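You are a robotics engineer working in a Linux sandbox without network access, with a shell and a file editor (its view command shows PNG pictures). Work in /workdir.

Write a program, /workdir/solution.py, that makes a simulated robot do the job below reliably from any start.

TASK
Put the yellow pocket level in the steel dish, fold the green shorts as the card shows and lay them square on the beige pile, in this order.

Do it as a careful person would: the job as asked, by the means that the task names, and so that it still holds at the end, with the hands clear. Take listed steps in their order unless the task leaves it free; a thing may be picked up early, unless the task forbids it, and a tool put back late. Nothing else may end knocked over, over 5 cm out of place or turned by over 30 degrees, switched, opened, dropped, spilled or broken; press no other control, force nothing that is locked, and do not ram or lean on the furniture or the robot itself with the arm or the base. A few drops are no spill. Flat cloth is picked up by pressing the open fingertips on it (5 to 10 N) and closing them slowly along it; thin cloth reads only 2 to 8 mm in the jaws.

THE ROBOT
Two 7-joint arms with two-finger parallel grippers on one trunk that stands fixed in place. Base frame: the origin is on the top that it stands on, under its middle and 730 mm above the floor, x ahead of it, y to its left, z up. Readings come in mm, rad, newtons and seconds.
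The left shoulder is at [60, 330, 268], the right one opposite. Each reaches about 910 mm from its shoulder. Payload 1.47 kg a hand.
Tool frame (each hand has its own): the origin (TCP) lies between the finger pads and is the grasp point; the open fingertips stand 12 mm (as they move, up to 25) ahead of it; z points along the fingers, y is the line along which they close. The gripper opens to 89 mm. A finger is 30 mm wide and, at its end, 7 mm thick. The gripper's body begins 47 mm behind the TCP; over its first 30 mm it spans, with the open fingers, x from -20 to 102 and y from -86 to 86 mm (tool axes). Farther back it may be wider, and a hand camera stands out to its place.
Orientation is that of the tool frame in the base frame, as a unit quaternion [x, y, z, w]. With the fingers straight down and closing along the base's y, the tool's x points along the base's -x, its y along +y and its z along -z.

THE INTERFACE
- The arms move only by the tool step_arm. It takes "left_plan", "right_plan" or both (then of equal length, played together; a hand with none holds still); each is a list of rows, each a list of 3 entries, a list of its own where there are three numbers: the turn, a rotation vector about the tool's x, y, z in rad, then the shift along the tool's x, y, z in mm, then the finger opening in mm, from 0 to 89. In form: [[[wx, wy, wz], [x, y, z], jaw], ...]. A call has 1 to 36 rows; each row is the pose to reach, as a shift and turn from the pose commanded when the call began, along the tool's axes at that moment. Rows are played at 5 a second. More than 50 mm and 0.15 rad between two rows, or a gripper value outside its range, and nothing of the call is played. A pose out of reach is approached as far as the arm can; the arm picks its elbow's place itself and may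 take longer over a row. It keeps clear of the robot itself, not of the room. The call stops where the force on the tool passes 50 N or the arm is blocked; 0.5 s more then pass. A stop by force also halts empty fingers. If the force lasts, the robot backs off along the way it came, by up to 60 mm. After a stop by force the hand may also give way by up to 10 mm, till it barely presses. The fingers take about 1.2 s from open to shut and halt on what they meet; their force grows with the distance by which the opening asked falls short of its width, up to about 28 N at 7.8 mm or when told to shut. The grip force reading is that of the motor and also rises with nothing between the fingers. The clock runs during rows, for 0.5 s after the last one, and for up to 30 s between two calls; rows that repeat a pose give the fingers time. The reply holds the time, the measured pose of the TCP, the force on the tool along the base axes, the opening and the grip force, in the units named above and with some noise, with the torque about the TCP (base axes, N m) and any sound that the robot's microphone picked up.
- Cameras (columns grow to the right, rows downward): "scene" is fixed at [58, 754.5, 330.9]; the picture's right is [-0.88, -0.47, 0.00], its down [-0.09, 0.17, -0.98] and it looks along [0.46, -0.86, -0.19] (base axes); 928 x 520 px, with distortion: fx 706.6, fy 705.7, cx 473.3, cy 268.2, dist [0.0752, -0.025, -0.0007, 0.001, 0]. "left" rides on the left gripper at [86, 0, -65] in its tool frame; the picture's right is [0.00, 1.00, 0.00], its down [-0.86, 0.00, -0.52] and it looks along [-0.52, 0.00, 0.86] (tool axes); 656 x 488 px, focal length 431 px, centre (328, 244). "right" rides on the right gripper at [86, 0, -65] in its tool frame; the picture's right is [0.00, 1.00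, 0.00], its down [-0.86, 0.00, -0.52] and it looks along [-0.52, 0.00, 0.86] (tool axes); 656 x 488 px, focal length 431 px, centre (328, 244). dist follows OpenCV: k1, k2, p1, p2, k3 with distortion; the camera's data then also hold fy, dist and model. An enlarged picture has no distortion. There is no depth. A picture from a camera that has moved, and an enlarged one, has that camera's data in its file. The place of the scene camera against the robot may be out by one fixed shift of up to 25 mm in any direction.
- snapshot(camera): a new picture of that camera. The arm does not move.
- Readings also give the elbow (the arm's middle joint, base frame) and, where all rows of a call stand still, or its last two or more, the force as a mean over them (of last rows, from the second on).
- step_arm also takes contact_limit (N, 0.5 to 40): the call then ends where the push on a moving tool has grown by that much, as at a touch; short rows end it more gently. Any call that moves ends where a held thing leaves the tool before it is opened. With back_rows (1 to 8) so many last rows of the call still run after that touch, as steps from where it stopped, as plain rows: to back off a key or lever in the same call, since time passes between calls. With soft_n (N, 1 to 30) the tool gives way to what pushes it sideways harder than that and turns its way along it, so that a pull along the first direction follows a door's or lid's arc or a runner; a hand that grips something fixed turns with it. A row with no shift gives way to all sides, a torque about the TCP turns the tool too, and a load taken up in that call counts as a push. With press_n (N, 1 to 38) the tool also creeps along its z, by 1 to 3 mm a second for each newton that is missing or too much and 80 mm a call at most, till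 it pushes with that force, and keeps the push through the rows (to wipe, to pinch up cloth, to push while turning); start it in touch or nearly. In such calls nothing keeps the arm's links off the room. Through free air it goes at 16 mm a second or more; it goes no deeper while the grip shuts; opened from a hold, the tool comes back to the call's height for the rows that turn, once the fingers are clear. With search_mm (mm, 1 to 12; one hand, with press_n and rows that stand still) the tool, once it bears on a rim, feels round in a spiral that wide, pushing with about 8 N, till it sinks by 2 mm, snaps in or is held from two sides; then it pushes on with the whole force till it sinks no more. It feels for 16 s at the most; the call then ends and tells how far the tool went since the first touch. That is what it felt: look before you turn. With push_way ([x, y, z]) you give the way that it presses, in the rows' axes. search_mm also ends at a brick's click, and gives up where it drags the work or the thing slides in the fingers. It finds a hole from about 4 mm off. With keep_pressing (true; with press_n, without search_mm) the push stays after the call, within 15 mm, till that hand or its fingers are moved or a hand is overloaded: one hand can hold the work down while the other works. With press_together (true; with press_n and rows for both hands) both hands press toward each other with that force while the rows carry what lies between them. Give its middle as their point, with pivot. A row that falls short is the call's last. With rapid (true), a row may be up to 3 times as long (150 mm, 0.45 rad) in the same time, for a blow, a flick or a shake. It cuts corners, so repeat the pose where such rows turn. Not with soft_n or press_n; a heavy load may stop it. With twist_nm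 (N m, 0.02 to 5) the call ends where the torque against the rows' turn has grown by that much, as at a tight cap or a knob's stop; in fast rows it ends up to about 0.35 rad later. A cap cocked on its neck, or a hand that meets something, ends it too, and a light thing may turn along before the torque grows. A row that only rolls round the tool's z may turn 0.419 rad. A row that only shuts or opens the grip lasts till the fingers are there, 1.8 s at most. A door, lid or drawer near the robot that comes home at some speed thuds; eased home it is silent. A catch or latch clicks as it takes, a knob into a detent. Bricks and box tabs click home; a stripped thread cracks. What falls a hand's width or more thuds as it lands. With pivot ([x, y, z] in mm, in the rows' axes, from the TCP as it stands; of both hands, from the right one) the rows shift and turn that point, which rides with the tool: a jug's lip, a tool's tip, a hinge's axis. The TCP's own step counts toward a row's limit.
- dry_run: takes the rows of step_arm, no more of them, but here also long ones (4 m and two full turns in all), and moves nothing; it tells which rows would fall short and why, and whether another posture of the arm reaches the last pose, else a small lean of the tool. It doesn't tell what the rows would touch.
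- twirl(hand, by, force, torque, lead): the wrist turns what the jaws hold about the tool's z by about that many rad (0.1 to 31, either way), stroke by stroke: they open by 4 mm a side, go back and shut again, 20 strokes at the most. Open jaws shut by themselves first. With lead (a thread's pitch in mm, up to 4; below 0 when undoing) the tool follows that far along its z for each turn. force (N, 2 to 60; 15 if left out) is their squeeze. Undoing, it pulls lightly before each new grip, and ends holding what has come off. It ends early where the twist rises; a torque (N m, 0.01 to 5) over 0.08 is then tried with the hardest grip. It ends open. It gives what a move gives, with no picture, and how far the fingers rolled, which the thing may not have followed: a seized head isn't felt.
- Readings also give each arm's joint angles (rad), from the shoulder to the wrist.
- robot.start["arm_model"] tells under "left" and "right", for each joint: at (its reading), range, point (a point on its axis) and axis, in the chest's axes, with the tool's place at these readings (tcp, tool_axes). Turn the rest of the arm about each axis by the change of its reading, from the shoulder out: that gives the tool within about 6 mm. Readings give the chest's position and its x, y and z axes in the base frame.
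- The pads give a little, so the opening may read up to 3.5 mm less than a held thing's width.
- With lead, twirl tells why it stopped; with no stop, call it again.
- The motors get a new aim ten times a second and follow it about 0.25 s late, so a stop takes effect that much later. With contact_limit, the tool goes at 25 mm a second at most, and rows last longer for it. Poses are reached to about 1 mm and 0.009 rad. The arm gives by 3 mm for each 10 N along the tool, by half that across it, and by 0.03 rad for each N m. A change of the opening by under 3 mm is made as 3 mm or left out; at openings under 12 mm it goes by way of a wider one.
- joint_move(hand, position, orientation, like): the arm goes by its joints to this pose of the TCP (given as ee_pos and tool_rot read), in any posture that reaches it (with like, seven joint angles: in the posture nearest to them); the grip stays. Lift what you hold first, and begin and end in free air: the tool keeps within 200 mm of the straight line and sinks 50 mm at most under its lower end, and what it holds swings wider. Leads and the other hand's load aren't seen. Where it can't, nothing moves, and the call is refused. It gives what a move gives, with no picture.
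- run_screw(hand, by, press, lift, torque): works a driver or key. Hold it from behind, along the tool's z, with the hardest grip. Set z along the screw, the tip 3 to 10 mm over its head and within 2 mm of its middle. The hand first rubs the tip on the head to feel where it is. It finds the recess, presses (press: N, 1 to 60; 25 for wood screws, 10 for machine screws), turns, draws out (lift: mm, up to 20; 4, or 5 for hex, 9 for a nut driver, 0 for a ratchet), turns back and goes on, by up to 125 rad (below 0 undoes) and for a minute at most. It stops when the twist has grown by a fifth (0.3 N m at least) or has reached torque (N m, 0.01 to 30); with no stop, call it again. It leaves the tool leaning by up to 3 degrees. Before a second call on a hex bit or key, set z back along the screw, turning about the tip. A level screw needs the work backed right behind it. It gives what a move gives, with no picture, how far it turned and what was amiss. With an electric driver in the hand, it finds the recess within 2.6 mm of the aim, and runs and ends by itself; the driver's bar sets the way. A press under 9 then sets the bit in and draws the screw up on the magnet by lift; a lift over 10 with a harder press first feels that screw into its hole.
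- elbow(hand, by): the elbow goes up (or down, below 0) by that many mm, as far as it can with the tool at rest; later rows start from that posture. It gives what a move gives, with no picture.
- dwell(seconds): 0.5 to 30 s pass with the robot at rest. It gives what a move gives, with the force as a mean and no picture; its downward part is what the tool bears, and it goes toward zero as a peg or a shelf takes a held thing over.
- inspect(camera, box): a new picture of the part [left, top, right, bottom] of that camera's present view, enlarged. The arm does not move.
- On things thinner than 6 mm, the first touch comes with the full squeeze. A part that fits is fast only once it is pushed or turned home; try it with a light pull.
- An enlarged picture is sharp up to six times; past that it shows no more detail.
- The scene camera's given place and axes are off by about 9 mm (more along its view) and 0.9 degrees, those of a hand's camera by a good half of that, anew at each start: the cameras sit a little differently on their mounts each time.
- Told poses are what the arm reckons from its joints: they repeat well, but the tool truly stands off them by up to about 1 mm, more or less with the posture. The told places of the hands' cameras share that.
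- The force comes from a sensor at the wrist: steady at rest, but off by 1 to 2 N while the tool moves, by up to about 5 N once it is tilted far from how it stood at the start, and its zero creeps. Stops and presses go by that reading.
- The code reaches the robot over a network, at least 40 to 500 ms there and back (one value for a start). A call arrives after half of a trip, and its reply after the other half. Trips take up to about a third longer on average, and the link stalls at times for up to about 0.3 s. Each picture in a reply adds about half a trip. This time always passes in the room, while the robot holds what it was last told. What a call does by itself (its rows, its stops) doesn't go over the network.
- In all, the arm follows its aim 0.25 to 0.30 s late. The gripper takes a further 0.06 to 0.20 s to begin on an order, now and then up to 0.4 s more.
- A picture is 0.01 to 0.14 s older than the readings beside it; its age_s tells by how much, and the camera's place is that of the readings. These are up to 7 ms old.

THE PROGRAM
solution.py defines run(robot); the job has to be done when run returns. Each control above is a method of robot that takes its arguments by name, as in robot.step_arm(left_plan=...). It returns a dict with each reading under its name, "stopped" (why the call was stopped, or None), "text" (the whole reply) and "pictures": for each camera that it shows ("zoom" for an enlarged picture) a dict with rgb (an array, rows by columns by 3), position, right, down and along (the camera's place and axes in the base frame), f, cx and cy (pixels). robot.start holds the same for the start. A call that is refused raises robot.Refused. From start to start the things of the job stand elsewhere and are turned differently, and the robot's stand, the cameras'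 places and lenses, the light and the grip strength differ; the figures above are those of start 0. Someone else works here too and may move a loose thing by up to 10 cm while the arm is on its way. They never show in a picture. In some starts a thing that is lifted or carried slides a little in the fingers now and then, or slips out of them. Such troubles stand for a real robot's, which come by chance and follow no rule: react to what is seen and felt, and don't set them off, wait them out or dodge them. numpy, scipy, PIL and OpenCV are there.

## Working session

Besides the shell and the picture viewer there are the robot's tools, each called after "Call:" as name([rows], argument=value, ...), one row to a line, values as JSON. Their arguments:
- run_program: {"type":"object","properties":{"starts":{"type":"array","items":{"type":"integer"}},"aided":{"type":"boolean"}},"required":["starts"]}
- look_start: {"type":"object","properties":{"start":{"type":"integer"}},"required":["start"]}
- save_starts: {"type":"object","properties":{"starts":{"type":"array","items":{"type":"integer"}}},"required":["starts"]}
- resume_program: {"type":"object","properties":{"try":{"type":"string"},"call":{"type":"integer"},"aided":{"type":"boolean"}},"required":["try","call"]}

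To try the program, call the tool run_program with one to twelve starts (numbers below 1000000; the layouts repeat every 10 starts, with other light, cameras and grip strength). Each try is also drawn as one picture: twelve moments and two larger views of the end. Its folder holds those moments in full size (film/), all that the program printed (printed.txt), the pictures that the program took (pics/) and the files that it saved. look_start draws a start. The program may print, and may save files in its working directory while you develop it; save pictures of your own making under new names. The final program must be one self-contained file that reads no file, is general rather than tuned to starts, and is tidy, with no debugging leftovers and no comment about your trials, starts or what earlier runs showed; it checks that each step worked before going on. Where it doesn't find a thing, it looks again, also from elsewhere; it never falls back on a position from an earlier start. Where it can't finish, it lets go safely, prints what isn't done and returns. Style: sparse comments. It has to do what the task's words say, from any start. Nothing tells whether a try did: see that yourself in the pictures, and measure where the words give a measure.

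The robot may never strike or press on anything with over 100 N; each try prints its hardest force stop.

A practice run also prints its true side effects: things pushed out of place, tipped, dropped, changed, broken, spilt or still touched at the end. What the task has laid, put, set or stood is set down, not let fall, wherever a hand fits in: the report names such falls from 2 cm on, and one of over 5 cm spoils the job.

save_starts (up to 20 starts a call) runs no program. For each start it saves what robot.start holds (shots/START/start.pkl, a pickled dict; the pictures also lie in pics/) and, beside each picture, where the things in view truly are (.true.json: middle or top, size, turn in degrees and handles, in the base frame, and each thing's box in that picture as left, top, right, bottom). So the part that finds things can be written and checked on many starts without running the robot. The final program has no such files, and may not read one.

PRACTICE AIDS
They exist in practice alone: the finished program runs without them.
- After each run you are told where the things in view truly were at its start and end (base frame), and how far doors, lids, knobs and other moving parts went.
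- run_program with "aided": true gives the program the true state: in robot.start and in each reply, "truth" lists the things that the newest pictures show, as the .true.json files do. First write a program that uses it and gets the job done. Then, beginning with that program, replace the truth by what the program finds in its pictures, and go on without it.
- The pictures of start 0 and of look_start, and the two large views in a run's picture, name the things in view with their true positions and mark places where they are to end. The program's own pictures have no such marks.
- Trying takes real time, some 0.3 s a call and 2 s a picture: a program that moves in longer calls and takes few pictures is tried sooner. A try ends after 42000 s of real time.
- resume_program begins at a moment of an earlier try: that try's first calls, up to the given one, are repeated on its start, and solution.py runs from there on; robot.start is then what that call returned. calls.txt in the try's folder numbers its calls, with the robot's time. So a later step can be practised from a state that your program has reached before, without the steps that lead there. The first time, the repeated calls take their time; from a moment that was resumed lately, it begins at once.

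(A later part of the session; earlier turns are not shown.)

Call:
run_program(starts=[120,121,122,123,124,125,126,127,128,129,131,132], aided=true)

```text
start 120: the program ran to its end; ended at 482 s after 264 calls; force stops 0; side effects: work shorts is still touched; picture: runs/026_start120/film.png
truly, at the start (base frame, mm): yellow pocket level middle [279.0, -401.0, 16.0], turned 145.0 degrees; steel dish top [407.0, -601.0, 4.0], turned -113.0 degrees; green work shorts middle [326.0, -117.0, 27.0], its own corners (two of the hem, then the upper outer ends) [[300.0, -87.0, 1.0], [252.0, -182.0, 1.0], [446.0, -187.0, 2.0], [377.0, -58.0, 1.0]], the middle of its top edge [436.0, -36.0, 1.0], 24% lying open; folding card middle [612.0, 145.0, 130.0], turned -95.0 degrees; folded beige shorts middle [345.0, 255.0, 24.0], turned -95.0 degrees; folded beige shorts middle [325.0, 249.0, 8.0], turned -97.0 degrees
truly, at the end (base frame, mm): yellow pocket level middle [419.0, -682.0, 20.0], turned 155.0 degrees; steel dish top [412.0, -678.0, 4.0], turned -114.0 degrees; green work shorts middle [335.0, -225.0, 8.0], its own corners (two of the hem, then the upper outer ends) [[277.0, 82.0, 11.0], [111.0, -224.0, 2.0], [403.0, -496.0, 22.0], [611.0, -227.0, 10.0]], the middle of its top edge [510.0, -368.0, 6.0], 77% lying open; folded beige shorts middle [345.0, 255.0, 24.0], turned -95.0 degrees; folded beige shorts middle [325.0, 249.0, 8.0], turned -97.0 degrees
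Starting the shorts over: a hand can't get to its place
Starting the shorts over: time limit
Not done: the shorts are not folded neatly on the pile

start 121: the program ran to its end; ended at 498 s after 264 calls; force stops 0; side effects: none; picture: runs/026_start121/film.png
truly, at the start (base frame, mm): yellow pocket level middle [373.0, -72.0, 16.0], turned -42.0 degrees; steel dish top [140.0, -159.0, 4.0], turned -80.0 degrees; green work shorts middle [303.0, 218.0, 27.0], its own corners (two of the hem, then the upper outer ends) [[271.0, 243.0, 1.0], [242.0, 140.0, 1.0], [433.0, 172.0, 2.0], [341.0, 286.0, 1.0]], the middle of its top edge [395.0, 318.0, 1.0], 24% lying open; steel dish middle [140.0, -159.0, 10.0], turned -80.0 degrees; folding card middle [542.0, 535.0, 130.0], turned -85.0 degrees
truly, at the end (base frame, mm): yellow pocket level middle [149.0, -169.0, 20.0], turned -170.0 degrees; steel dish top [140.0, -159.0, 4.0], turned -80.0 degrees; green work shorts middle [423.0, 12.0, 7.0], its own corners (two of the hem, then the upper outer ends) [[227.0, -250.0, 27.0], [174.0, 150.0, 9.0], [617.0, 196.0, 22.0], [624.0, -133.0, 7.0]], the middle of its top edge [645.0, 22.0, 2.0], 76% lying open
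Starting the shorts over: the shorts won't lie flat
Starting the shorts over: time limit
Not done: the shorts are not folded neatly on the pile

start 122: the program ran to its end; ended at 500 s after 268 calls; force stops 0; side effects: none; picture: runs/026_start122/film.png
truly, at the start (base frame, mm): yellow pocket level middle [344.0, -123.0, 16.0], turned -94.0 degrees; green work shorts middle [338.0, 153.0, 27.0], its own corners (two of the hem, then the upper outer ends) [[308.0, 180.0, 1.0], [273.0, 79.0, 1.0], [465.0, 99.0, 2.0], [381.0, 219.0, 1.0]], the middle of its top edge [436.0, 248.0, 1.0], 24% lying open; steel dish middle [266.0, -310.0, 10.0], turned -64.0 degrees; folding card middle [626.0, 422.0, 130.0], turned -94.0 degrees; folded beige shorts middle [326.0, 499.0, 24.0], turned -104.0 degrees; folded beige shorts middle [313.0, 501.0, 8.0], turned -107.0 degrees
truly, at the end (base frame, mm): yellow pocket level middle [273.0, -312.0, 20.0], turned -145.0 degrees; steel dish top [266.0, -310.0, 4.0], turned -64.0 degrees; green work shorts middle [304.0, 481.0, 43.0], its own corners (two of the hem, then the upper outer ends) [[209.0, 331.0, 2.0], [266.0, 289.0, 24.0], [429.0, 415.0, 57.0], [436.0, 442.0, 72.0]], the middle of its top edge [480.0, 583.0, 34.0], 32% lying open; steel dish middle [266.0, -310.0, 10.0], turned -64.0 degrees
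Starting the shorts over: the folded shorts are out of shape
Starting the shorts over: time limit
Not done: the shorts are not folded neatly on the pile

start 123: the program ran to its end; ended at 516 s after 269 calls; force stops 0; side effects: none; picture: runs/026_start123/film.png
truly, at the start (base frame, mm): yellow pocket level middle [227.0, -83.0, 16.0], turned 154.0 degrees; steel dish top [318.0, -234.0, 4.0], turned -178.0 degrees; green work shorts middle [294.0, 156.0, 27.0], its own corners (two of the hem, then the upper outer ends) [[269.0, 187.0, 1.0], [220.0, 92.0, 1.0], [413.0, 85.0, 2.0], [346.0, 215.0, 1.0]], the middle of its top edge [405.0, 236.0, 1.0], 24% lying open; steel dish middle [318.0, -234.0, 10.0], turned -178.0 degrees; folding card middle [622.0, 508.0, 130.0], turned -87.0 degrees
truly, at the end (base frame, mm): yellow pocket level middle [324.0, -240.0, 20.0], turned -90.0 degrees; steel dish top [318.0, -234.0, 4.0], turned -178.0 degrees; green work shorts middle [286.0, 104.0, 26.0], its own corners (two of the hem, then the upper outer ends) [[343.0, -12.0, 2.0], [303.0, 204.0, 32.0], [194.0, 4.0, 2.0], [439.0, 70.0, 15.0]], the middle of its top edge [268.0, 66.0, 33.0], 22% lying open; steel dish middle [318.0, -234.0, 10.0], turned -178.0 degrees
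Starting the shorts over: the folded shorts are out of shape
Starting the shorts over: time limit
Not done: the shorts are not folded neatly on the pile

start 124: the program ran to its end; ended at 486 s after 270 calls; force stops 1, the hardest at 68 N; side effects: none; picture: runs/026_start124/film.png
truly, at the start (base frame, mm): yellow pocket level middle [241.0, -124.0, 16.0], turned 55.0 degrees; steel dish top [386.0, -208.0, 4.0], turned -106.0 degrees; green work shorts middle [293.0, 217.0, 27.0], its own corners (two of the hem, then the upper outer ends) [[263.0, 243.0, 1.0], [228.0, 143.0, 1.0], [420.0, 162.0, 2.0], [336.0, 282.0, 1.0]], the middle of its top edge [391.0, 311.0, 1.0], 24% lying open; steel dish middle [386.0, -208.0, 10.0], turned -106.0 degrees
truly, at the end (base frame, mm): steel dish top [386.0, -207.0, 4.0], turned -106.0 degrees; green work shorts middle [379.0, -72.0, 10.0], its own corners (two of the hem, then the upper outer ends) [[133.0, -228.0, 19.0], [187.0, 96.0, 39.0], [605.0, 74.0, 3.0], [545.0, -222.0, 5.0]], the middle of its top edge [601.0, -117.0, 2.0], 73% lying open
Starting the shorts over: the hands were held up
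Starting the shorts over: the shorts won't lie flat
Not done: the shorts are not folded neatly on the pile

start 125: the program ran to its end; ended at 353 s after 179 calls; force stops 1, the hardest at 62 N; side effects: none; picture: runs/026_start125/film.png
truly, at the start (base frame, mm): yellow pocket level middle [417.0, -161.0, 16.0], turned 72.0 degrees; steel dish top [186.0, -99.0, 4.0], turned 114.0 degrees; green work shorts middle [339.0, 148.0, 27.0], its own corners (two of the hem, then the upper outer ends) [[314.0, 179.0, 1.0], [264.0, 85.0, 1.0], [458.0, 76.0, 2.0], [392.0, 206.0, 1.0]], the middle of its top edge [451.0, 227.0, 1.0], 24% lying open; steel dish middle [186.0, -99.0, 10.0], turned 114.0 degrees; folding card middle [645.0, 479.0, 130.0], turned -91.0 degrees; folded beige shorts middle [355.0, 545.0, 24.0], turned -73.0 degrees; folded beige shorts middle [338.0, 538.0, 8.0], turned -75.0 degrees
truly, at the end (base frame, mm): yellow pocket level middle [207.0, -97.0, 20.0], turned 31.0 degrees; steel dish top [191.0, -112.0, 4.0], turned 116.0 degrees; green work shorts middle [332.0, -87.0, 28.0], its own corners (two of the hem, then the upper outer ends) [[399.0, -199.0, 27.0], [341.0, -216.0, 2.0], [448.0, -50.0, 8.0], [276.0, -130.0, 19.0]], the middle of its top edge [368.0, -58.0, 11.0], 26% lying open; steel dish middle [191.0, -112.0, 10.0], turned 116.0 degrees; folded beige shorts middle [355.0, 545.0, 24.0], turned -73.0 degrees; folded beige shorts middle [338.0, 538.0, 8.0], turned -75.0 degrees
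Starting the shorts over: the hands were held up
Starting the shorts over: the hands were held up
Not done: the shorts are not folded neatly on the pile

start 126: the program ran to its end; ended at 417 s after 246 calls; force stops 0; side effects: none; picture: runs/026_start126/film.png
truly, at the start (base frame, mm): yellow pocket level middle [276.0, -66.0, 16.0], turned -144.0 degrees; green work shorts middle [302.0, 158.0, 27.0], its own corners (two of the hem, then the upper outer ends) [[271.0, 183.0, 1.0], [240.0, 81.0, 1.0], [432.0, 109.0, 2.0], [342.0, 224.0, 1.0]], the middle of its top edge [396.0, 256.0, 1.0], 24% lying open; steel dish middle [323.0, -267.0, 10.0], turned -109.0 degrees
truly, at the end (base frame, mm): yellow pocket level middle [328.0, -275.0, 20.0], turned 160.0 degrees; steel dish top [323.0, -267.0, 4.0], turned -109.0 degrees; green work shorts middle [179.0, 599.0, 42.0], its own corners (two of the hem, then the upper outer ends) [[169.0, 416.0, 2.0], [214.0, 431.0, 40.0], [318.0, 570.0, 39.0], [314.0, 557.0, 70.0]], the middle of its top edge [331.0, 723.0, 45.0], 31% lying open; steel dish middle [323.0, -267.0, 10.0], turned -109.0 degrees; folding card middle [570.0, 542.0, 130.0], turned -92.0 degrees; folded beige shorts middle [182.0, 597.0, 24.0], turned -98.0 degrees; folded beige shorts middle [165.0, 594.0, 8.0], turned -101.0 degrees
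Starting the shorts over: the cloth slipped out of the fingers

start 127: the program ran to its end; ended at 406 s after 194 calls; force stops 1, the hardest at 64 N; side effects: none; picture: runs/026_start127/film.png
truly, at the start (base frame, mm): yellow pocket level middle [198.0, -185.0, 16.0], turned -168.0 degrees; steel dish top [330.0, -230.0, 4.0], turned -153.0 degrees; green work shorts middle [361.0, 179.0, 27.0], its own corners (two of the hem, then the upper outer ends) [[331.0, 205.0, 1.0], [298.0, 104.0, 1.0], [490.0, 127.0, 2.0], [403.0, 245.0, 1.0]], the middle of its top edge [457.0, 275.0, 1.0], 24% lying open; steel dish middle [330.0, -230.0, 10.0], turned -153.0 degrees
truly, at the end (base frame, mm): yellow pocket level middle [340.0, -244.0, 20.0], turned 115.0 degrees; steel dish top [330.0, -230.0, 4.0], turned -153.0 degrees; green work shorts middle [296.0, 97.0, 19.0], its own corners (two of the hem, then the upper outer ends) [[174.0, -124.0, 14.0], [179.0, 261.0, 32.0], [500.0, 217.0, 25.0], [233.0, 118.0, 2.0]], the middle of its top edge [349.0, 205.0, 14.0], 33% lying open; steel dish middle [330.0, -230.0, 10.0], turned -153.0 degrees
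Starting the shorts over: the hands were held up
Starting the shorts over: time limit
Not done: the shorts are not folded neatly on the pile

start 128: the program ran to its end; ended at 390 s after 215 calls; force stops 1, the hardest at 50 N; side effects: none; picture: runs/026_start128/film.png
truly, at the start (base frame, mm): yellow pocket level middle [147.0, -170.0, 16.0], turned -135.0 degrees; steel dish top [400.0, -306.0, 4.0], turned -91.0 degrees; green work shorts middle [338.0, -16.0, 27.0], its own corners (two of the hem, then the upper outer ends) [[306.0, 8.0, 1.0], [281.0, -96.0, 1.0], [470.0, -57.0, 2.0], [374.0, 53.0, 1.0]], the middle of its top edge [426.0, 88.0, 1.0], 24% lying open; folding card middle [620.0, 200.0, 130.0], turned -90.0 degrees; steel dish middle [400.0, -306.0, 10.0], turned -91.0 degrees
truly, at the end (base frame, mm): yellow pocket level middle [426.0, -299.0, 20.0], turned 169.0 degrees; green work shorts middle [328.0, 319.0, 15.0], its own corners (two of the hem, then the upper outer ends) [[287.0, 131.0, 19.0], [268.0, 120.0, 4.0], [470.0, 299.0, 29.0], [487.0, 296.0, 1.0]], the middle of its top edge [495.0, 421.0, 37.0], 30% lying open; steel dish middle [406.0, -306.0, 10.0], turned -93.0 degrees
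Starting the shorts over: the hands were held up
Starting the shorts over: the folded shorts are out of shape
Not done: the shorts are not folded neatly on the pile

start 129: the program ran to its end; ended at 540 s after 271 calls; force stops 2, the hardest at 129 N; side effects: none; picture: runs/026_start129/film.png
truly, at the start (base frame, mm): yellow pocket level middle [61.0, -172.0, 16.0], turned 145.0 degrees; steel dish top [313.0, -265.0, 4.0], turned -80.0 degrees; green work shorts middle [316.0, 119.0, 27.0], its own corners (two of the hem, then the upper outer ends) [[280.0, 135.0, 1.0], [277.0, 29.0, 1.0], [454.0, 106.0, 2.0], [337.0, 194.0, 1.0]], the middle of its top edge [381.0, 239.0, 1.0], 24% lying open; steel dish middle [313.0, -265.0, 10.0], turned -80.0 degrees; folding card middle [616.0, 419.0, 130.0], turned -86.0 degrees
truly, at the end (base frame, mm): yellow pocket level middle [323.0, -275.0, 20.0], turned 10.0 degrees; steel dish top [313.0, -265.0, 4.0], turned -80.0 degrees; green work shorts middle [268.0, 133.0, 21.0], its own corners (two of the hem, then the upper outer ends) [[317.0, 110.0, 25.0], [364.0, 142.0, 29.0], [300.0, 25.0, 1.0], [305.0, 2.0, 13.0]], the middle of its top edge [268.0, 165.0, 6.0], 21% lying open; steel dish middle [313.0, -265.0, 10.0], turned -80.0 degrees; folded beige shorts middle [290.0, 506.0, 8.0], turned -85.0 degrees; folded beige shorts middle [307.0, 526.0, 24.0], turned -85.0 degrees; folding card middle [670.0, 431.0, 130.0], turned -90.0 degrees
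Starting the shorts over: the folded shorts are out of shape
Starting the shorts over: time limit
Not done: the shorts are not folded neatly on the pile

start 131: the program ran to its end; ended at 385 s after 239 calls; force stops 0; side effects: none; picture: runs/026_start131/film.png
truly, at the start (base frame, mm): yellow pocket level middle [373.0, -72.0, 16.0], turned -42.0 degrees; green work shorts middle [303.0, 218.0, 27.0], its own corners (two of the hem, then the upper outer ends) [[271.0, 243.0, 1.0], [242.0, 140.0, 1.0], [433.0, 172.0, 2.0], [341.0, 286.0, 1.0]], the middle of its top edge [395.0, 318.0, 1.0], 24% lying open; steel dish middle [140.0, -159.0, 10.0], turned -80.0 degrees; folding card middle [542.0, 535.0, 130.0], turned -85.0 degrees
truly, at the end (base frame, mm): yellow pocket level middle [148.0, -169.0, 20.0], turned 10.0 degrees; steel dish top [140.0, -159.0, 4.0], turned -80.0 degrees; green work shorts middle [211.0, 610.0, 44.0], its own corners (two of the hem, then the upper outer ends) [[176.0, 443.0, 2.0], [249.0, 450.0, 34.0], [330.0, 603.0, 38.0], [338.0, 590.0, 66.0]], the middle of its top edge [359.0, 745.0, 35.0], 30% lying open; steel dish middle [140.0, -159.0, 10.0], turned -80.0 degrees; folding card middle [542.0, 535.0, 130.0], turned -85.0 degrees; folded beige shorts middle [226.0, 611.0, 24.0], turned -96.0 degrees; folded beige shorts middle [207.0, 599.0, 8.0], turned -98.0 degrees

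start 132: the program ran to its end; ended at 655 s after 313 calls; force stops 0; side effects: none; picture: runs/026_start132/film.png
truly, at the start (base frame, mm): yellow pocket level middle [344.0, -123.0, 16.0], turned -94.0 degrees; steel dish top [266.0, -310.0, 4.0], turned -64.0 degrees; green work shorts middle [338.0, 153.0, 27.0], its own corners (two of the hem, then the upper outer ends) [[308.0, 180.0, 1.0], [273.0, 79.0, 1.0], [465.0, 99.0, 2.0], [381.0, 219.0, 1.0]], the middle of its top edge [436.0, 248.0, 1.0], 24% lying open; steel dish middle [266.0, -310.0, 10.0], turned -64.0 degrees; folding card middle [626.0, 422.0, 130.0], turned -94.0 degrees; folded beige shorts middle [326.0, 499.0, 24.0], turned -104.0 degrees
truly, at the end (base frame, mm): yellow pocket level middle [266.0, -311.0, 20.0], turned -145.0 degrees; steel dish top [266.0, -310.0, 4.0], turned -64.0 degrees; green work shorts middle [394.0, -25.0, 7.0], its own corners (two of the hem, then the upper outer ends) [[181.0, -95.0, 21.0], [196.0, 258.0, 6.0], [605.0, 128.0, 5.0], [557.0, -212.0, 6.0]], the middle of its top edge [625.0, -61.0, 2.0], 77% lying open
Starting the shorts over: the shorts won't lie flat
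Starting the shorts over: the cloth slipped out of the fingers
Not done: the shorts are not folded neatly on the pile
```

```bash
cd /workdir; for s in 120 121 122 123 124 125 126 127 128 129 131 132; do echo "#### $s"; grep -E "^(==|TROUBLE|END|spread|leg on|variant)|!!" runs/026_start$s/log.txt | cut -c1-200 | sed -e 's/ real=[0-9]*//' ; done
```

```text
#### 120
variant {'quick': 1, 'deep': 46, 'tilt': 40, 'after': 'np'}
   !! stopped in row 1 (right hand): the force on the tool changed by as much as was asked; the commanded pose now lies on the row's line, as far along as the tool got
== k01A t=79.4 area 57949
== k02T t=105.5 area 68459
== k03B t=138.1 area 86962
== k04H t=170.9 area 108378
== k05T t=202.1 area 61318
== k06B t=233.3 area 129849
== k07H t=265.2 area 110731
== k08C t=314.1 area 163532
spread (517,-354,-41.1) area 163532 widths [202.8 205.3 211.8 193.3] hems [-416.   22. -444.  -40.]
== k09T t=342.7 area 78247
== k10B t=376.1 area 91156
== k11H t=415.2 area 101308
== k12C t=455.6 area 190823
spread (517,-367,-38.5) area 190823 widths [212.1 259.6 210.8 281. ] hems [-454.   42. -458.  -40.]
   !! None left hand out of reach, approached as far as the arm can: row 1 (row 1: the arm would meet the other arm; short by 49.0 mm and 0.0 rad)
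TROUBLE a hand can't get to its place
== k13A t=480.1 area 190959
TROUBLE time limit
END the shorts are not folded neatly on the pile
#### 121
variant {'quick': 1, 'deep': 46, 'tilt': 0, 'after': 'np'}
   !! stopped in row 1 (right hand): the force on the tool changed by as much as was asked; the commanded pose now lies on the row's line, as far along as the tool got
== k01A t=79.4 area 56278
== k02T t=107.5 area 77531
== k03B t=140.0 area 93305
== k04T t=151.0 area 73529
== k05B t=180.7 area 104876
== k06H t=190.4 area 104481
== k07C t=235.7 area 129981
== k08T t=268.4 area 84570
== k09B t=299.1 area 92971
== k10T t=310.0 area 72179
== k11B t=341.2 area 96737
== k12H t=374.5 area 124871
== k13C t=412.2 area 161347
spread (618,17,-0.4) area 161347 widths [183.8 196.3 193.3 219.5] hems [-432.   60. -442.  -16.]
== k14C t=453.0 area 161646
spread (612,15,-4.7) area 161646 widths [197.  189.8 213.8 200.1] hems [-430.   38. -422.  -46.]
== k15C t=493.5 area 181613
spread (620,21,-1.1) area 181613 widths [272.2 182.9 305.7 196.3] hems [-426.   32. -418.  -56.]
TROUBLE the shorts won't lie flat
== k16A t=496.1 area 181840
TROUBLE time limit
END the shorts are not folded neatly on the pile
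#### 122
variant {'quick': 0, 'deep': 46, 'tilt': 40, 'after': 'pn'}
== k01A t=67.5 area 59492
== k02T t=94.2 area 79394
== k03B t=129.3 area 95425
== k04T t=139.9 area 107369
== k05B t=168.4 area 100092
== k06T t=181.7 area 80285
== k07B t=212.1 area 102851
== k08H t=245.2 area 110693
== k09T t=271.0 area 106477
== k10B t=300.3 area 153292
== k11H t=332.7 area 161860
== k12C t=377.9 area 217276
spread (575,-62,-5.4) area 217276 widths [256.8 266.3 279.  287.9] hems [-456.   32. -460.  -40.]
== k13D t=428.0 area 117665
leg on leg (627,-211,-51.0) length 491 width 268 area 117665 [-192.3   -1.3 -242.2    0.6 -267.9   -2.  -279.    -6.5]
== k14F t=466.6 area 72016
== k15F t=494.7 area 75340
TROUBLE the folded shorts are out of shape
== k16A t=497.8 area 84826
TROUBLE time limit
END the shorts are not folded neatly on the pile
#### 123
variant {'quick': 1, 'deep': 38, 'tilt': 40, 'after': 'np', 'ramp': 60}
   !! stopped in row 1 (right hand): the force on the tool changed by as much as was asked; the commanded pose now lies on the row's line, as far along as the tool got
== k01A t=64.8 area 58185
== k02T t=92.9 area 71904
== k03B t=123.0 area 93581
== k04H t=159.3 area 108554
== k05C t=199.1 area 185845
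spread (600,-12,-1.7) area 185845 widths [201.  238.6 221.7 255.7] hems [-446.   -6. -436.  -68.]
== k06D t=256.8 area 116993
leg on leg (611,-14,-51.3) length 484 width 276 area 116993 [-184.4   -1.2 -246.8   -0.5 -275.7   -1.6 -296.3  -14.7]
== k07F t=293.7 area 73354
== k08F t=325.2 area 74430
TROUBLE the folded shorts are out of shape
== k09A t=327.8 area 84217
== k10C t=378.4 area 129302
spread (593,-36,-1.9) area 129302 widths [ 92.7 272.   38.3 291.6] hems None
== k11C t=421.0 area 138479
spread (587,-23,-4.6) area 138479 widths [ 42.8 252.8  10.6 255.6] hems None
== k12C t=464.1 area 140200
== k13T t=500.3 area 77338
TROUBLE time limit
END the shorts are not folded neatly on the pile
#### 124
variant {'quick': 1, 'deep': 38, 'tilt': 0, 'after': 'pn'}
   !! stopped in row 1 (right hand): the force on the tool changed by as much as was asked; the commanded pose now lies on the row's line, as far along as the tool got
== k01A t=59.0 area 57860
== k02T t=86.3 area 76402
== k03B t=117.5 area 91737
   !! stopped in row 19 (left hand): the force on the tool passed its limit at 68 N (the readings are from after the stop) (hand on the other arm); the commanded pose is now the measured one
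TROUBLE the hands were held up
== k04A t=139.8 area 71889
== k05T t=166.2 area 71222
== k06B t=195.2 area 111605
== k07H t=228.1 area 113325
== k08C t=272.2 area 188607
== k09T t=295.3 area 51909
== k10B t=327.9 area 110730
== k11H t=361.9 area 132769
== k12C t=403.7 area 177077
spread (572,-90,-9.3) area 177077 widths [244.2 185.8 244.7 197.8] hems [-442.   14. -434.  -38.]
== k13C t=447.8 area 177232
spread (583,-99,-10.2) area 177232 widths [250.4 191.7 253.2 199.7] hems [-438.   24. -436.  -36.]
== k14C t=484.6 area 177774
spread (590,-90,-7.1) area 177774 widths [248.7 195.2 255.2 202.7] hems [-436.   28. -432.  -38.]
TROUBLE the shorts won't lie flat
END the shorts are not folded neatly on the pile
#### 125
variant {'quick': 0, 'deep': 60, 'tilt': 40, 'after': 'np', 'npress': 3}
   !! stopped in row 1 (right hand): the force on the tool changed by as much as was asked; the commanded pose now lies on the row's line, as far along as the tool got
== k01A t=69.8 area 58473
== k02T t=98.2 area 57683
== k03B t=131.8 area 84846
== k04H t=168.5 area 119440
== k05C t=216.4 area 208697
spread (578,-6,-1.1) area 208697 widths [245.2 248.3 261.5 270. ] hems [-454.   18. -456.  -30.]
   !! None left hand out of reach, approached as far as the arm can: row 12 (row 12: the arm would meet the robot's body; short by 26.0 mm and 0.07 rad)
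TROUBLE the hands were held up
== k06A t=271.3 area 116130
== k07T t=298.6 area 47356
== k08B t=333.1 area 128083
   !! stopped in row 18 (right hand): the force on the tool passed its limit at 62 N (the readings are from after the stop) (hand on the other arm); the commanded pose is now the measured one
TROUBLE the hands were held up
   !! refused jump left [300. 440. 400.]
   !! refused jump left [300. 440. 400.]
END the shorts are not folded neatly on the pile
#### 126
variant {'quick': 1, 'deep': 60, 'tilt': 0, 'after': 'np', 'npress': 3, 'ramp': 60}
   !! stopped in row 1 (right hand): the force on the tool changed by as much as was asked; the commanded pose now lies on the row's line, as far along as the tool got
== k01A t=58.9 area 60011
== k02T t=86.1 area 67282
== k03B t=120.8 area 98757
== k04H t=152.3 area 114247
   !! stopped in row 8 (left hand): the held thing left the tool; the commanded pose is now the measured one
TROUBLE the cloth slipped out of the fingers
== k05A t=176.6 area 114718
== k06C t=223.4 area 188691
spread (619,30,1.3) area 188691 widths [203.5 239.6 211.3 259.7] hems [-450.    8. -448.  -42.]
== k07D t=281.2 area 119777
leg on leg (608,-19,-53.5) length 473 width 287 area 119777 [-187.2   -1.6 -250.9   -0.1 -287.2   -4.5 -313.1  -22.6]
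== k08F t=318.9 area 77837
== k09F t=343.7 area 72376
== k10F t=360.5 area 73795
== k11F t=410.6 area 73983
#### 127
variant {'quick': 1, 'deep': 46, 'tilt': 40, 'after': 'pn', 'high': 70}
   !! stopped in row 1 (right hand): the force on the tool changed by as much as was asked; the commanded pose now lies on the row's line, as far along as the tool got
== k01A t=69.1 area 56486
== k02T t=98.4 area 71708
== k03B t=132.7 area 90315
== k04T t=143.9 area 96409
== k05B t=177.0 area 99558
   !! stopped in row 19 (left hand): the force on the tool passed its limit at 64 N (the readings are from after the stop) (hand on the other arm); the commanded pose is now the measured one
TROUBLE the hands were held up
== k06A t=198.5 area 67428
== k07T t=231.9 area 77398
== k08B t=266.2 area 99914
== k09H t=302.8 area 75442
== k10T t=334.0 area 62233
== k11B t=365.8 area 97587
== k12H t=402.9 area 77767
TROUBLE time limit
END the shorts are not folded neatly on the pile
#### 128
variant {'quick': 1, 'deep': 46, 'tilt': 0, 'after': 'np', 'high': 70}
   !! stopped in row 1 (right hand): the force on the tool changed by as much as was asked; the commanded pose now lies on the row's line, as far along as the tool got
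== k01A t=62.7 area 56171
== k02T t=88.5 area 69430
== k03B t=118.4 area 76201
   !! stopped in row 19 (left hand): the force on the tool passed its limit at 50 N (the readings are from after the stop) (hand on the other arm); the commanded pose is now the measured one
TROUBLE the hands were held up
== k04A t=142.4 area 41375
== k05T t=171.0 area 79862
== k06B t=202.1 area 141488
== k07H t=211.1 area 150729
== k08C t=255.4 area 199636
spread (550,-295,-33.1) area 199636 widths [251.4 255.7 244.2 278.7] hems [-444.   52. -430.  -38.]
== k09D t=325.6 area 110292
leg on leg (624,-199,-50.9) length 482 width 257 area 110292 [-175.1    0.2 -237.     1.1 -257.3   -3.7 -269.3  -17.4]
== k10F t=364.3 area 67360
== k11F t=387.9 area 62209
TROUBLE the folded shorts are out of shape
END the shorts are not folded neatly on the pile
#### 129
variant {'quick': 0, 'deep': 38, 'tilt': 40, 'after': 'np', 'ramp': 60, 'npress': 8}
   !! stopped in row 1 (right hand): the force on the tool changed by as much as was asked; the commanded pose now lies on the row's line, as far along as the tool got
   !! stopped in row 1 (right hand): the force on the tool changed by as much as was asked; the commanded pose now lies on the row's line, as far along as the tool got
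== k01A t=78.0 area 56980
== k02T t=106.8 area 75785
   !! stopped in row 17 (left hand): the force on the tool passed its limit at 129 N (the readings are from after the stop); the commanded pose is now the measured one
== k03B t=138.8 area 87040
== k04T t=151.5 area 70839
   !! stopped in row 17 (left hand): the force on the tool passed its limit at 80 N (the readings are from after the stop); the commanded pose is now the measured one
== k05B t=183.2 area 192692
== k06H t=193.0 area 188077
== k07C t=239.3 area 209418
spread (591,64,11.3) area 209418 widths [264.4 246.5 267.  272.7] hems [-456.   18. -456.  -46.]
== k08D t=296.3 area 119821
leg on leg (615,-23,-56.3) length 474 width 290 area 119821 [-201.7   -3.3 -264.9    1.5 -290.3   -6.5 -307.   -43.8]
== k09F t=335.9 area 76492
== k10F t=361.9 area 71508
TROUBLE the folded shorts are out of shape
== k11A t=365.0 area 83686
== k12C t=412.7 area 81888
spread (585,42,9.2) area 81888 widths [ 36.7 241.2   0.    0. ] hems None
== k13C t=455.2 area 86981
spread (586,88,9.8) area 86981 widths [109.8 205.2   0.    0. ] hems None
== k14C t=498.3 area 90129
== k15T t=523.6 area 32360
TROUBLE time limit
END the shorts are not folded neatly on the pile
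#### 131
variant {'quick': 1, 'deep': 60, 'tilt': 40, 'after': 'pn', 'npress': 8}
   !! stopped in row 1 (right hand): the force on the tool changed by as much as was asked; the commanded pose now lies on the row's line, as far along as the tool got
== k01A t=56.3 area 58606
== k02T t=82.0 area 78786
== k03B t=111.8 area 80855
== k04T t=124.7 area 88033
== k05B t=151.7 area 170345
== k06H t=160.6 area 175875
== k07C t=198.3 area 205076
spread (613,16,1.4) area 205076 widths [238.3 254.8 258.8 281. ] hems [-432.   36. -442.  -14.]
== k08D t=246.7 area 117364
leg on leg (611,248,-4.5) length 474 width 283 area 117364 [-191.3   -0.2 -252.5    2.1 -282.9   -3.7 -302.6  -31.3]
== k09F t=285.4 area 72065
== k10F t=311.9 area 66364
== k11F t=363.1 area 67702
   !! stopped in row 1 (left hand): the held thing left the tool; the commanded pose is now the measured one
== k12F t=378.2 area 68056
#### 132
variant {'quick': 1, 'deep': 46, 'tilt': 20, 'after': 'np', 'high': 100}
   !! stopped in row 1 (right hand): the force on the tool changed by as much as was asked; the commanded pose now lies on the row's line, as far along as the tool got
== k01A t=74.7 area 57441
== k02T t=108.8 area 66738
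== k03B t=144.4 area 93182
== k04H t=184.8 area 112219
== k05C t=233.2 area 181682
spread (576,-53,-9.1) area 181682 widths [198.1 240.2 206.5 264.7] hems [-442.   10. -438.  -64.]
== k06C t=276.4 area 178743
spread (586,-58,-9.5) area 178743 widths [195.4 247.8 194.9 273.3] hems [-440.   18. -432.  -64.]
== k07C t=320.2 area 180024
spread (581,-50,-8.4) area 180024 widths [194.1 252.  190.6 277.6] hems [-430.   20. -426.  -56.]
== k08C t=366.3 area 180059
spread (581,-43,-8.1) area 180059 widths [193.4 252.7 187.5 275.7] hems [-426.   16. -422.  -52.]
== k09C t=408.6 area 178654
spread (587,-66,-9.0) area 178654 widths [194.  252.6 188.8 275.7] hems [-426.   16. -422.  -50.]
TROUBLE the shorts won't lie flat
== k10A t=411.6 area 178579
== k11C t=457.9 area 181333
spread (587,-49,-9.4) area 181333 widths [199.8 250.9 193.1 273.3] hems [-428.   12. -422.  -54.]
== k12C t=504.4 area 182222
spread (585,-54,-9.2) area 182222 widths [202.9 251.3 202.7 271.9] hems [-426.   10. -416.  -62.]
== k13C t=547.1 area 182979
spread (589,-53,-7.3) area 182979 widths [203.6 253.6 199.8 278.9] hems [-426.   16. -420.  -58.]
== k14C t=589.9 area 180714
spread (584,-54,-8.2) area 180714 widths [204.  250.2 204.8 271.9] hems [-424.   10. -412.  -64.]
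== k15C t=631.0 area 181547
spread (586,-53,-7.1) area 181547 widths [202.3 253.2 199.1 277.2] hems [-424.   16. -416.  -58.]
   !! stopped in row 3 (right hand): the held thing left the tool; the commanded pose is now the measured one
TROUBLE the cloth slipped out of the fingers
END the shorts are not folded neatly on the pile
```

```bash
cd /workdir; cat dev/mont.py; python3 dev/mont.py 6 320 $(for s in 120 121 122 123 124 125 126 127 128 129 131 132; do ls runs/026_start$s/k0[23]*.png; done)
```

```text
import sys,cv2,numpy as np,os
def mont(files,out,cols=3,w=656):
    ims=[]
    for f in files:
        i=cv2.imread(f)
        i=cv2.resize(i,(w,int(i.shape[0]*w/i.shape[1])),interpolation=cv2.INTER_AREA)
        p=f.split('/')
        cv2.putText(i,(p[-3] if len(p)>2 else '')+' '+p[-1][:-4],(4,14),0,0.45,(0,0,255),1)
        ims.append(i)
    h=max(i.shape[0] for i in ims)
    ims=[cv2.copyMakeBorder(i,0,h-i.shape[0],0,0,0) for i in ims]
    while len(ims)%cols: ims.append(np.zeros_like(ims[0]))
    cv2.imwrite(out,np.vstack([np.hstack(ims[k:k+cols]) for k in range(0,len(ims),cols)]))
if __name__=='__main__':
    mont(sys.argv[3:],'/workdir/tmp/a.png',int(sys.argv[1]),int(sys.argv[2]))
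```

View /workdir/tmp/a.png

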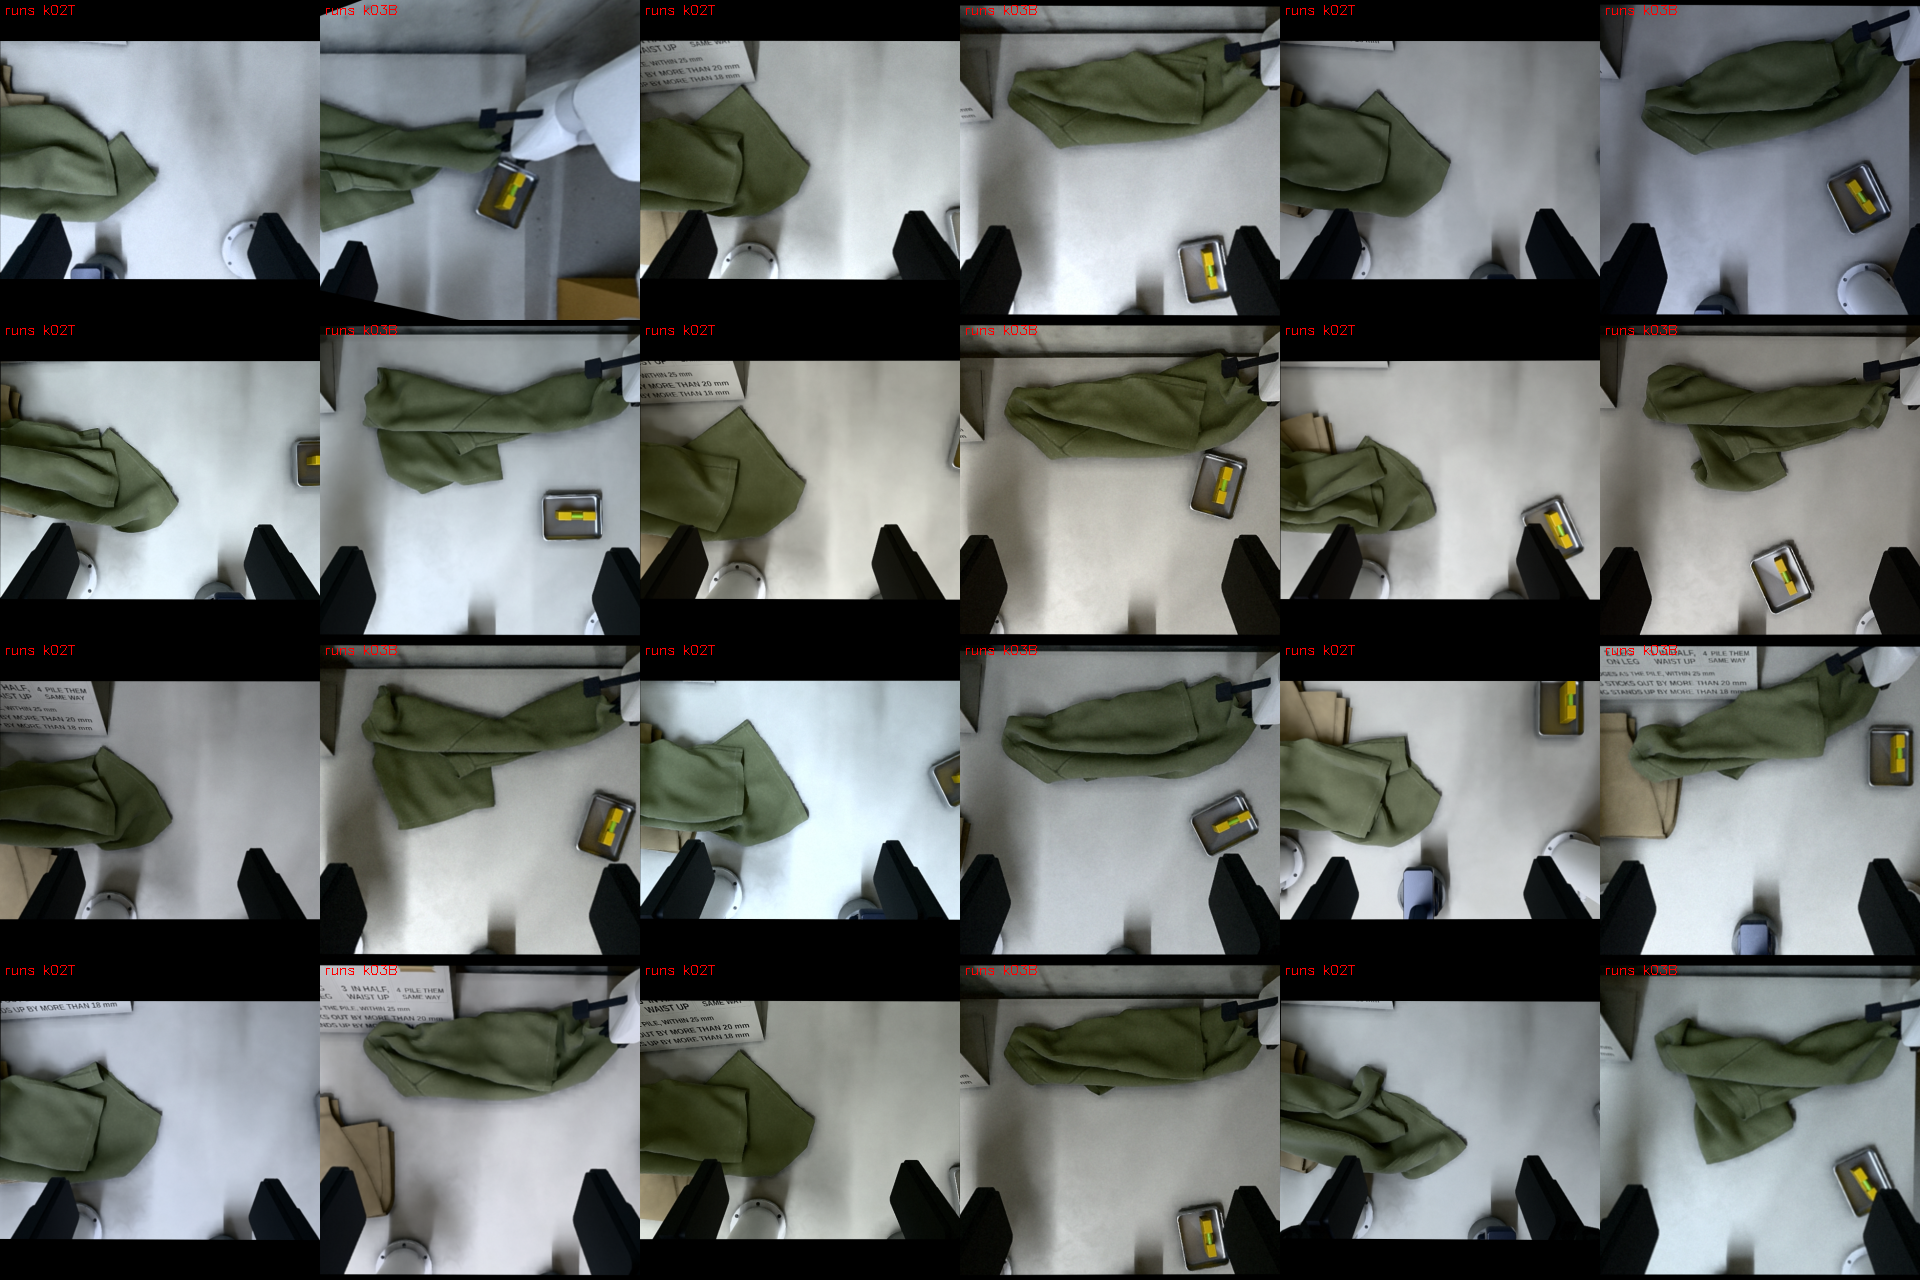

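```bash
cd /workdir; sed -n '/k01A/,/k04/p' runs/026_start121/log.txt | cut -c1-230; echo; sed -n '/k01A/,/k04/p' runs/026_start126/log.txt | cut -c1-230; ls runs/019_start*/ | head -40; ls dev
```

```text
== k01A t=79.4 real=250 area 56278
      T green work s centre=[303,218,27] own_corners=[[271,243,1],[242,140,1],[433,172,2],[341,286,1]] top_z=97 lies_open=0.24
   q ('l', [25, -9, 0, 136, 0, 52, -108])
   corner left [455.1 169.5] -> [461.5 174.7] 110
   touch t=88.3 real=367 | l [434, 170, 26] g54.8 F[-1.1, 0.4, 8.0]
   pinched t=93.3 real=655 | l [434, 171, 30] g4.0 F[-0.1, 1.0, 7.1]
   place [305. 285.] 0 cost 0.1
   carried t=103.7 real=1064 | l [303, 614, 298] g3.6 F[0.6, -0.1, -0.9]
   q ('r', [80, 15, 2, 79, -32, 82, 85])
== k02T t=107.5 real=1212 area 77531
      T green work s centre=[295,478,76] own_corners=[[283,227,1],[357,346,17],[309,618,263],[340,552,35]] top_z=297 lies_open=0.33
   q ('r', [65, 30, 3, 87, -1, 64, 27])
   corner right [294.  202.4] -> [285.5 198.1] 112
   touch t=115.2 real=1483 | l [303, 614, 298] g3.6 F[0.6, 0.1, -1.1] | r [290, 227, 24] g54.4 F[-1.0, -0.5, 4.6]
   touch t=116.6 real=1535 | l [303, 614, 298] g3.6 F[0.5, 0.1, -1.2] | r [290, 229, 23] g54.8 F[-1.6, 0.2, 6.3]
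   pinched t=121.1 real=1714 | l [303, 614, 298] g3.6 F[0.5, 0.1, -1.1] | r [290, 230, 28] g8.0 F[-0.4, 2.6, 7.3]
   place [575. -15.] 0 cost 0.0
   carried t=126.0 real=1879 | l [281, 219, 518] g3.6 F[0.7, -0.8, -1.2] | r [278, -247, 521] g3.6 F[0.5, 0.9, -1.4]
   carried t=127.2 real=1914 | l [281, 223, 517] g3.6 F[0.5, -0.7, -1.5] | r [278, -252, 520] g3.6 F[0.2, 1.2, -1.3]
      T green work s centre=[275,-3,392] own_corners=[[281,-259,488],[317,-121,447],[286,227,480],[258,75,237]] top_z=522 lies_open=0.26
   carried t=128.9 real=1974 | l [190, 208, 497] g3.6 F[0.7, -0.6, -1.4] | r [188, -236, 500] g3.6 F[0.3, 1.1, -1.3]
   carried t=133.0 real=2114 | l [573, 225, 71] g3.6 F[0.3, 0.4, -0.2] | r [573, -261, 76] g3.6 F[0.0, 0.3, 0.0]
   q ('l', [59, -19, 2, 97, -26, 87, 59])
== k03B t=140.0 real=2328 area 93305
      T green work s centre=[531,-3,15] own_corners=[[576,-267,44],[593,-159,37],[565,268,2],[533,77,2]] top_z=77 lies_open=0.39
   place [ 335. -210.] 0 cost 0.2
   carried t=149.7 real=2582 | r [332, -540, 305] g3.6 F[0.5, 0.6, -1.1]
   q ('l', [74, 1, 2, 98, -31, 76, 82])
== k04T t=151.0 real=2617 area 73529

== k01A t=58.9 real=172 area 60011
      T green work s centre=[302,158,27] own_corners=[[271,183,1],[240,81,1],[432,109,2],[342,224,1]] top_z=97 lies_open=0.24
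   q ('l', [33, -3, -2, 130, 0, 53, -100])
   corner left [459.5 111.8] -> [459.4 104.3] 107
   touch t=67.6 real=270 | l [431, 104, 27] g54.3 F[-1.3, -0.5, 6.1]
   pinched t=72.5 real=574 | l [432, 103, 30] g3.1 F[-0.7, 1.6, 8.2]
   place [335. 285.] 0 cost 0.1
   carried t=82.4 real=961 | l [334, 615, 298] g3.1 F[-0.4, -0.8, -0.7]
   q ('r', [77, 16, 2, 78, -31, 80, 82])
== k02T t=86.1 real=1080 area 67282
      T green work s centre=[321,464,73] own_corners=[[292,218,1],[428,361,18],[336,623,261],[359,582,2]] top_z=292 lies_open=0.29
   q ('r', [65, 27, 2, 91, -1, 62, 42])
   corner right [285.9 189.2] -> [279.6 183.5] 108
   touch t=93.3 real=1293 | l [334, 615, 298] g3.1 F[-0.7, -0.7, -0.9] | r [292, 212, 24] g54.3 F[-1.1, 0.1, 4.4]
   touch t=94.6 real=1333 | l [334, 615, 298] g3.1 F[-0.6, -0.8, -0.9] | r [292, 214, 24] g54.9 F[-1.8, 0.9, 6.4]
   pinched t=103.4 real=1676 | l [334, 615, 298] g3.1 F[-0.4, -0.8, -0.8] | r [293, 214, 28] g4.5 F[0.0, 2.4, 7.5]
   place [575. -30.] 0 cost 0.0
   carried t=108.3 real=1829 | l [280, 209, 517] g3.1 F[-0.5, -0.9, -1.5] | r [279, -266, 521] g3.9 F[0.0, 1.4, -1.5]
      T green work s centre=[276,27,340] own_corners=[[281,-262,495],[324,179,74],[281,216,480],[251,59,225]] top_z=522 lies_open=0.19
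   carried t=110.0 real=1877 | l [189, 194, 496] g3.1 F[-0.2, -0.9, -1.3] | r [189, -252, 500] g3.9 F[-0.1, 1.3, -1.3]
   carried t=114.0 real=2001 | l [574, 211, 71] g3.1 F[-0.2, 0.0, 0.5] | r [574, -273, 76] g3.9 F[0.4, 0.0, -0.7]
   q ('l', [59, -17, 3, 95, -27, 87, 60])
== k03B t=120.8 real=2212 area 98757
      T green work s centre=[520,29,16] own_corners=[[576,-268,50],[337,157,1],[562,231,19],[440,53,27]] top_z=76 lies_open=0.4
   q ('l', [25, -25, 2, 151, 1, 54, 48])
   corner left [320.1 191.4] -> [310.  183.6] 95
   touch t=127.1 real=2379 | l [338, 175, 26] g54.3 F[-1.3, -1.5, 6.4] | r [574, -273, 75] g3.9 F[0.2, -0.1, -0.5]
   pinched t=131.9 real=2520 | l [340, 174, 29] g2.8 F[0.5, -3.2, 8.1] | r [574, -273, 75] g3.9 F[0.1, -0.2, -0.4]
   place [140.  30.] 0 cost 0.2
   carried t=136.8 real=2650 | l [402, 268, 536] g2.5 F[-0.8, -1.2, -1.0] | r [399, -206, 539] g3.9 F[0.5, 1.5, -1.5]
      T green work s centre=[404,40,318] own_corners=[[401,-201,514],[414,276,488],[464,160,105],[427,-82,207]] top_z=541 lies_open=0.17
   carried t=139.0 real=2709 | l [592, 268, 498] g2.5 F[-0.4, -1.1, -1.1] | r [590, -207, 504] g3.9 F[0.0, 1.1, -1.4]
   carried t=143.3 real=2819 | l [217, 206, 87] g2.5 F[-0.8, 0.0, 0.3] | r [218, -148, 89] g3.9 F[0.3, 0.1, -0.6]
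   q ('l', [62, -15, 3, 82, -27, 97, 57])
== k04H t=152.3 real=2905 area 114247
runs/019_start106/:
A.png
B0.png
B1.png
C.png
D.png
F.png
G.png
T0.png
calls.txt
film
film.png
log.txt
pics
printed.txt
solution.py

runs/019_start116/:
A.png
B0.png
B1.png
C.png
D.png
T0.png
calls.txt
film
film.png
log.txt
pics
printed.txt
solution.py

runs/019_start16/:
A.png
B0.png
B1.png
C.png
D.png
F.png
G.png
base0.py
base1.py
base2.py
calib.py
col.py
devlib.py
e1.py
e10.py
e2.py
e3.py
e4.py
e5.py
e6.py
e7.py
e8.py
e9.py
last_e5_solution.py
lay.py
lib9.py
mk.sh
mkvar.py
model.py
mont.py
ortho.py
reach.py
tcal.py
v1.py
variants.py
vis0.py
```

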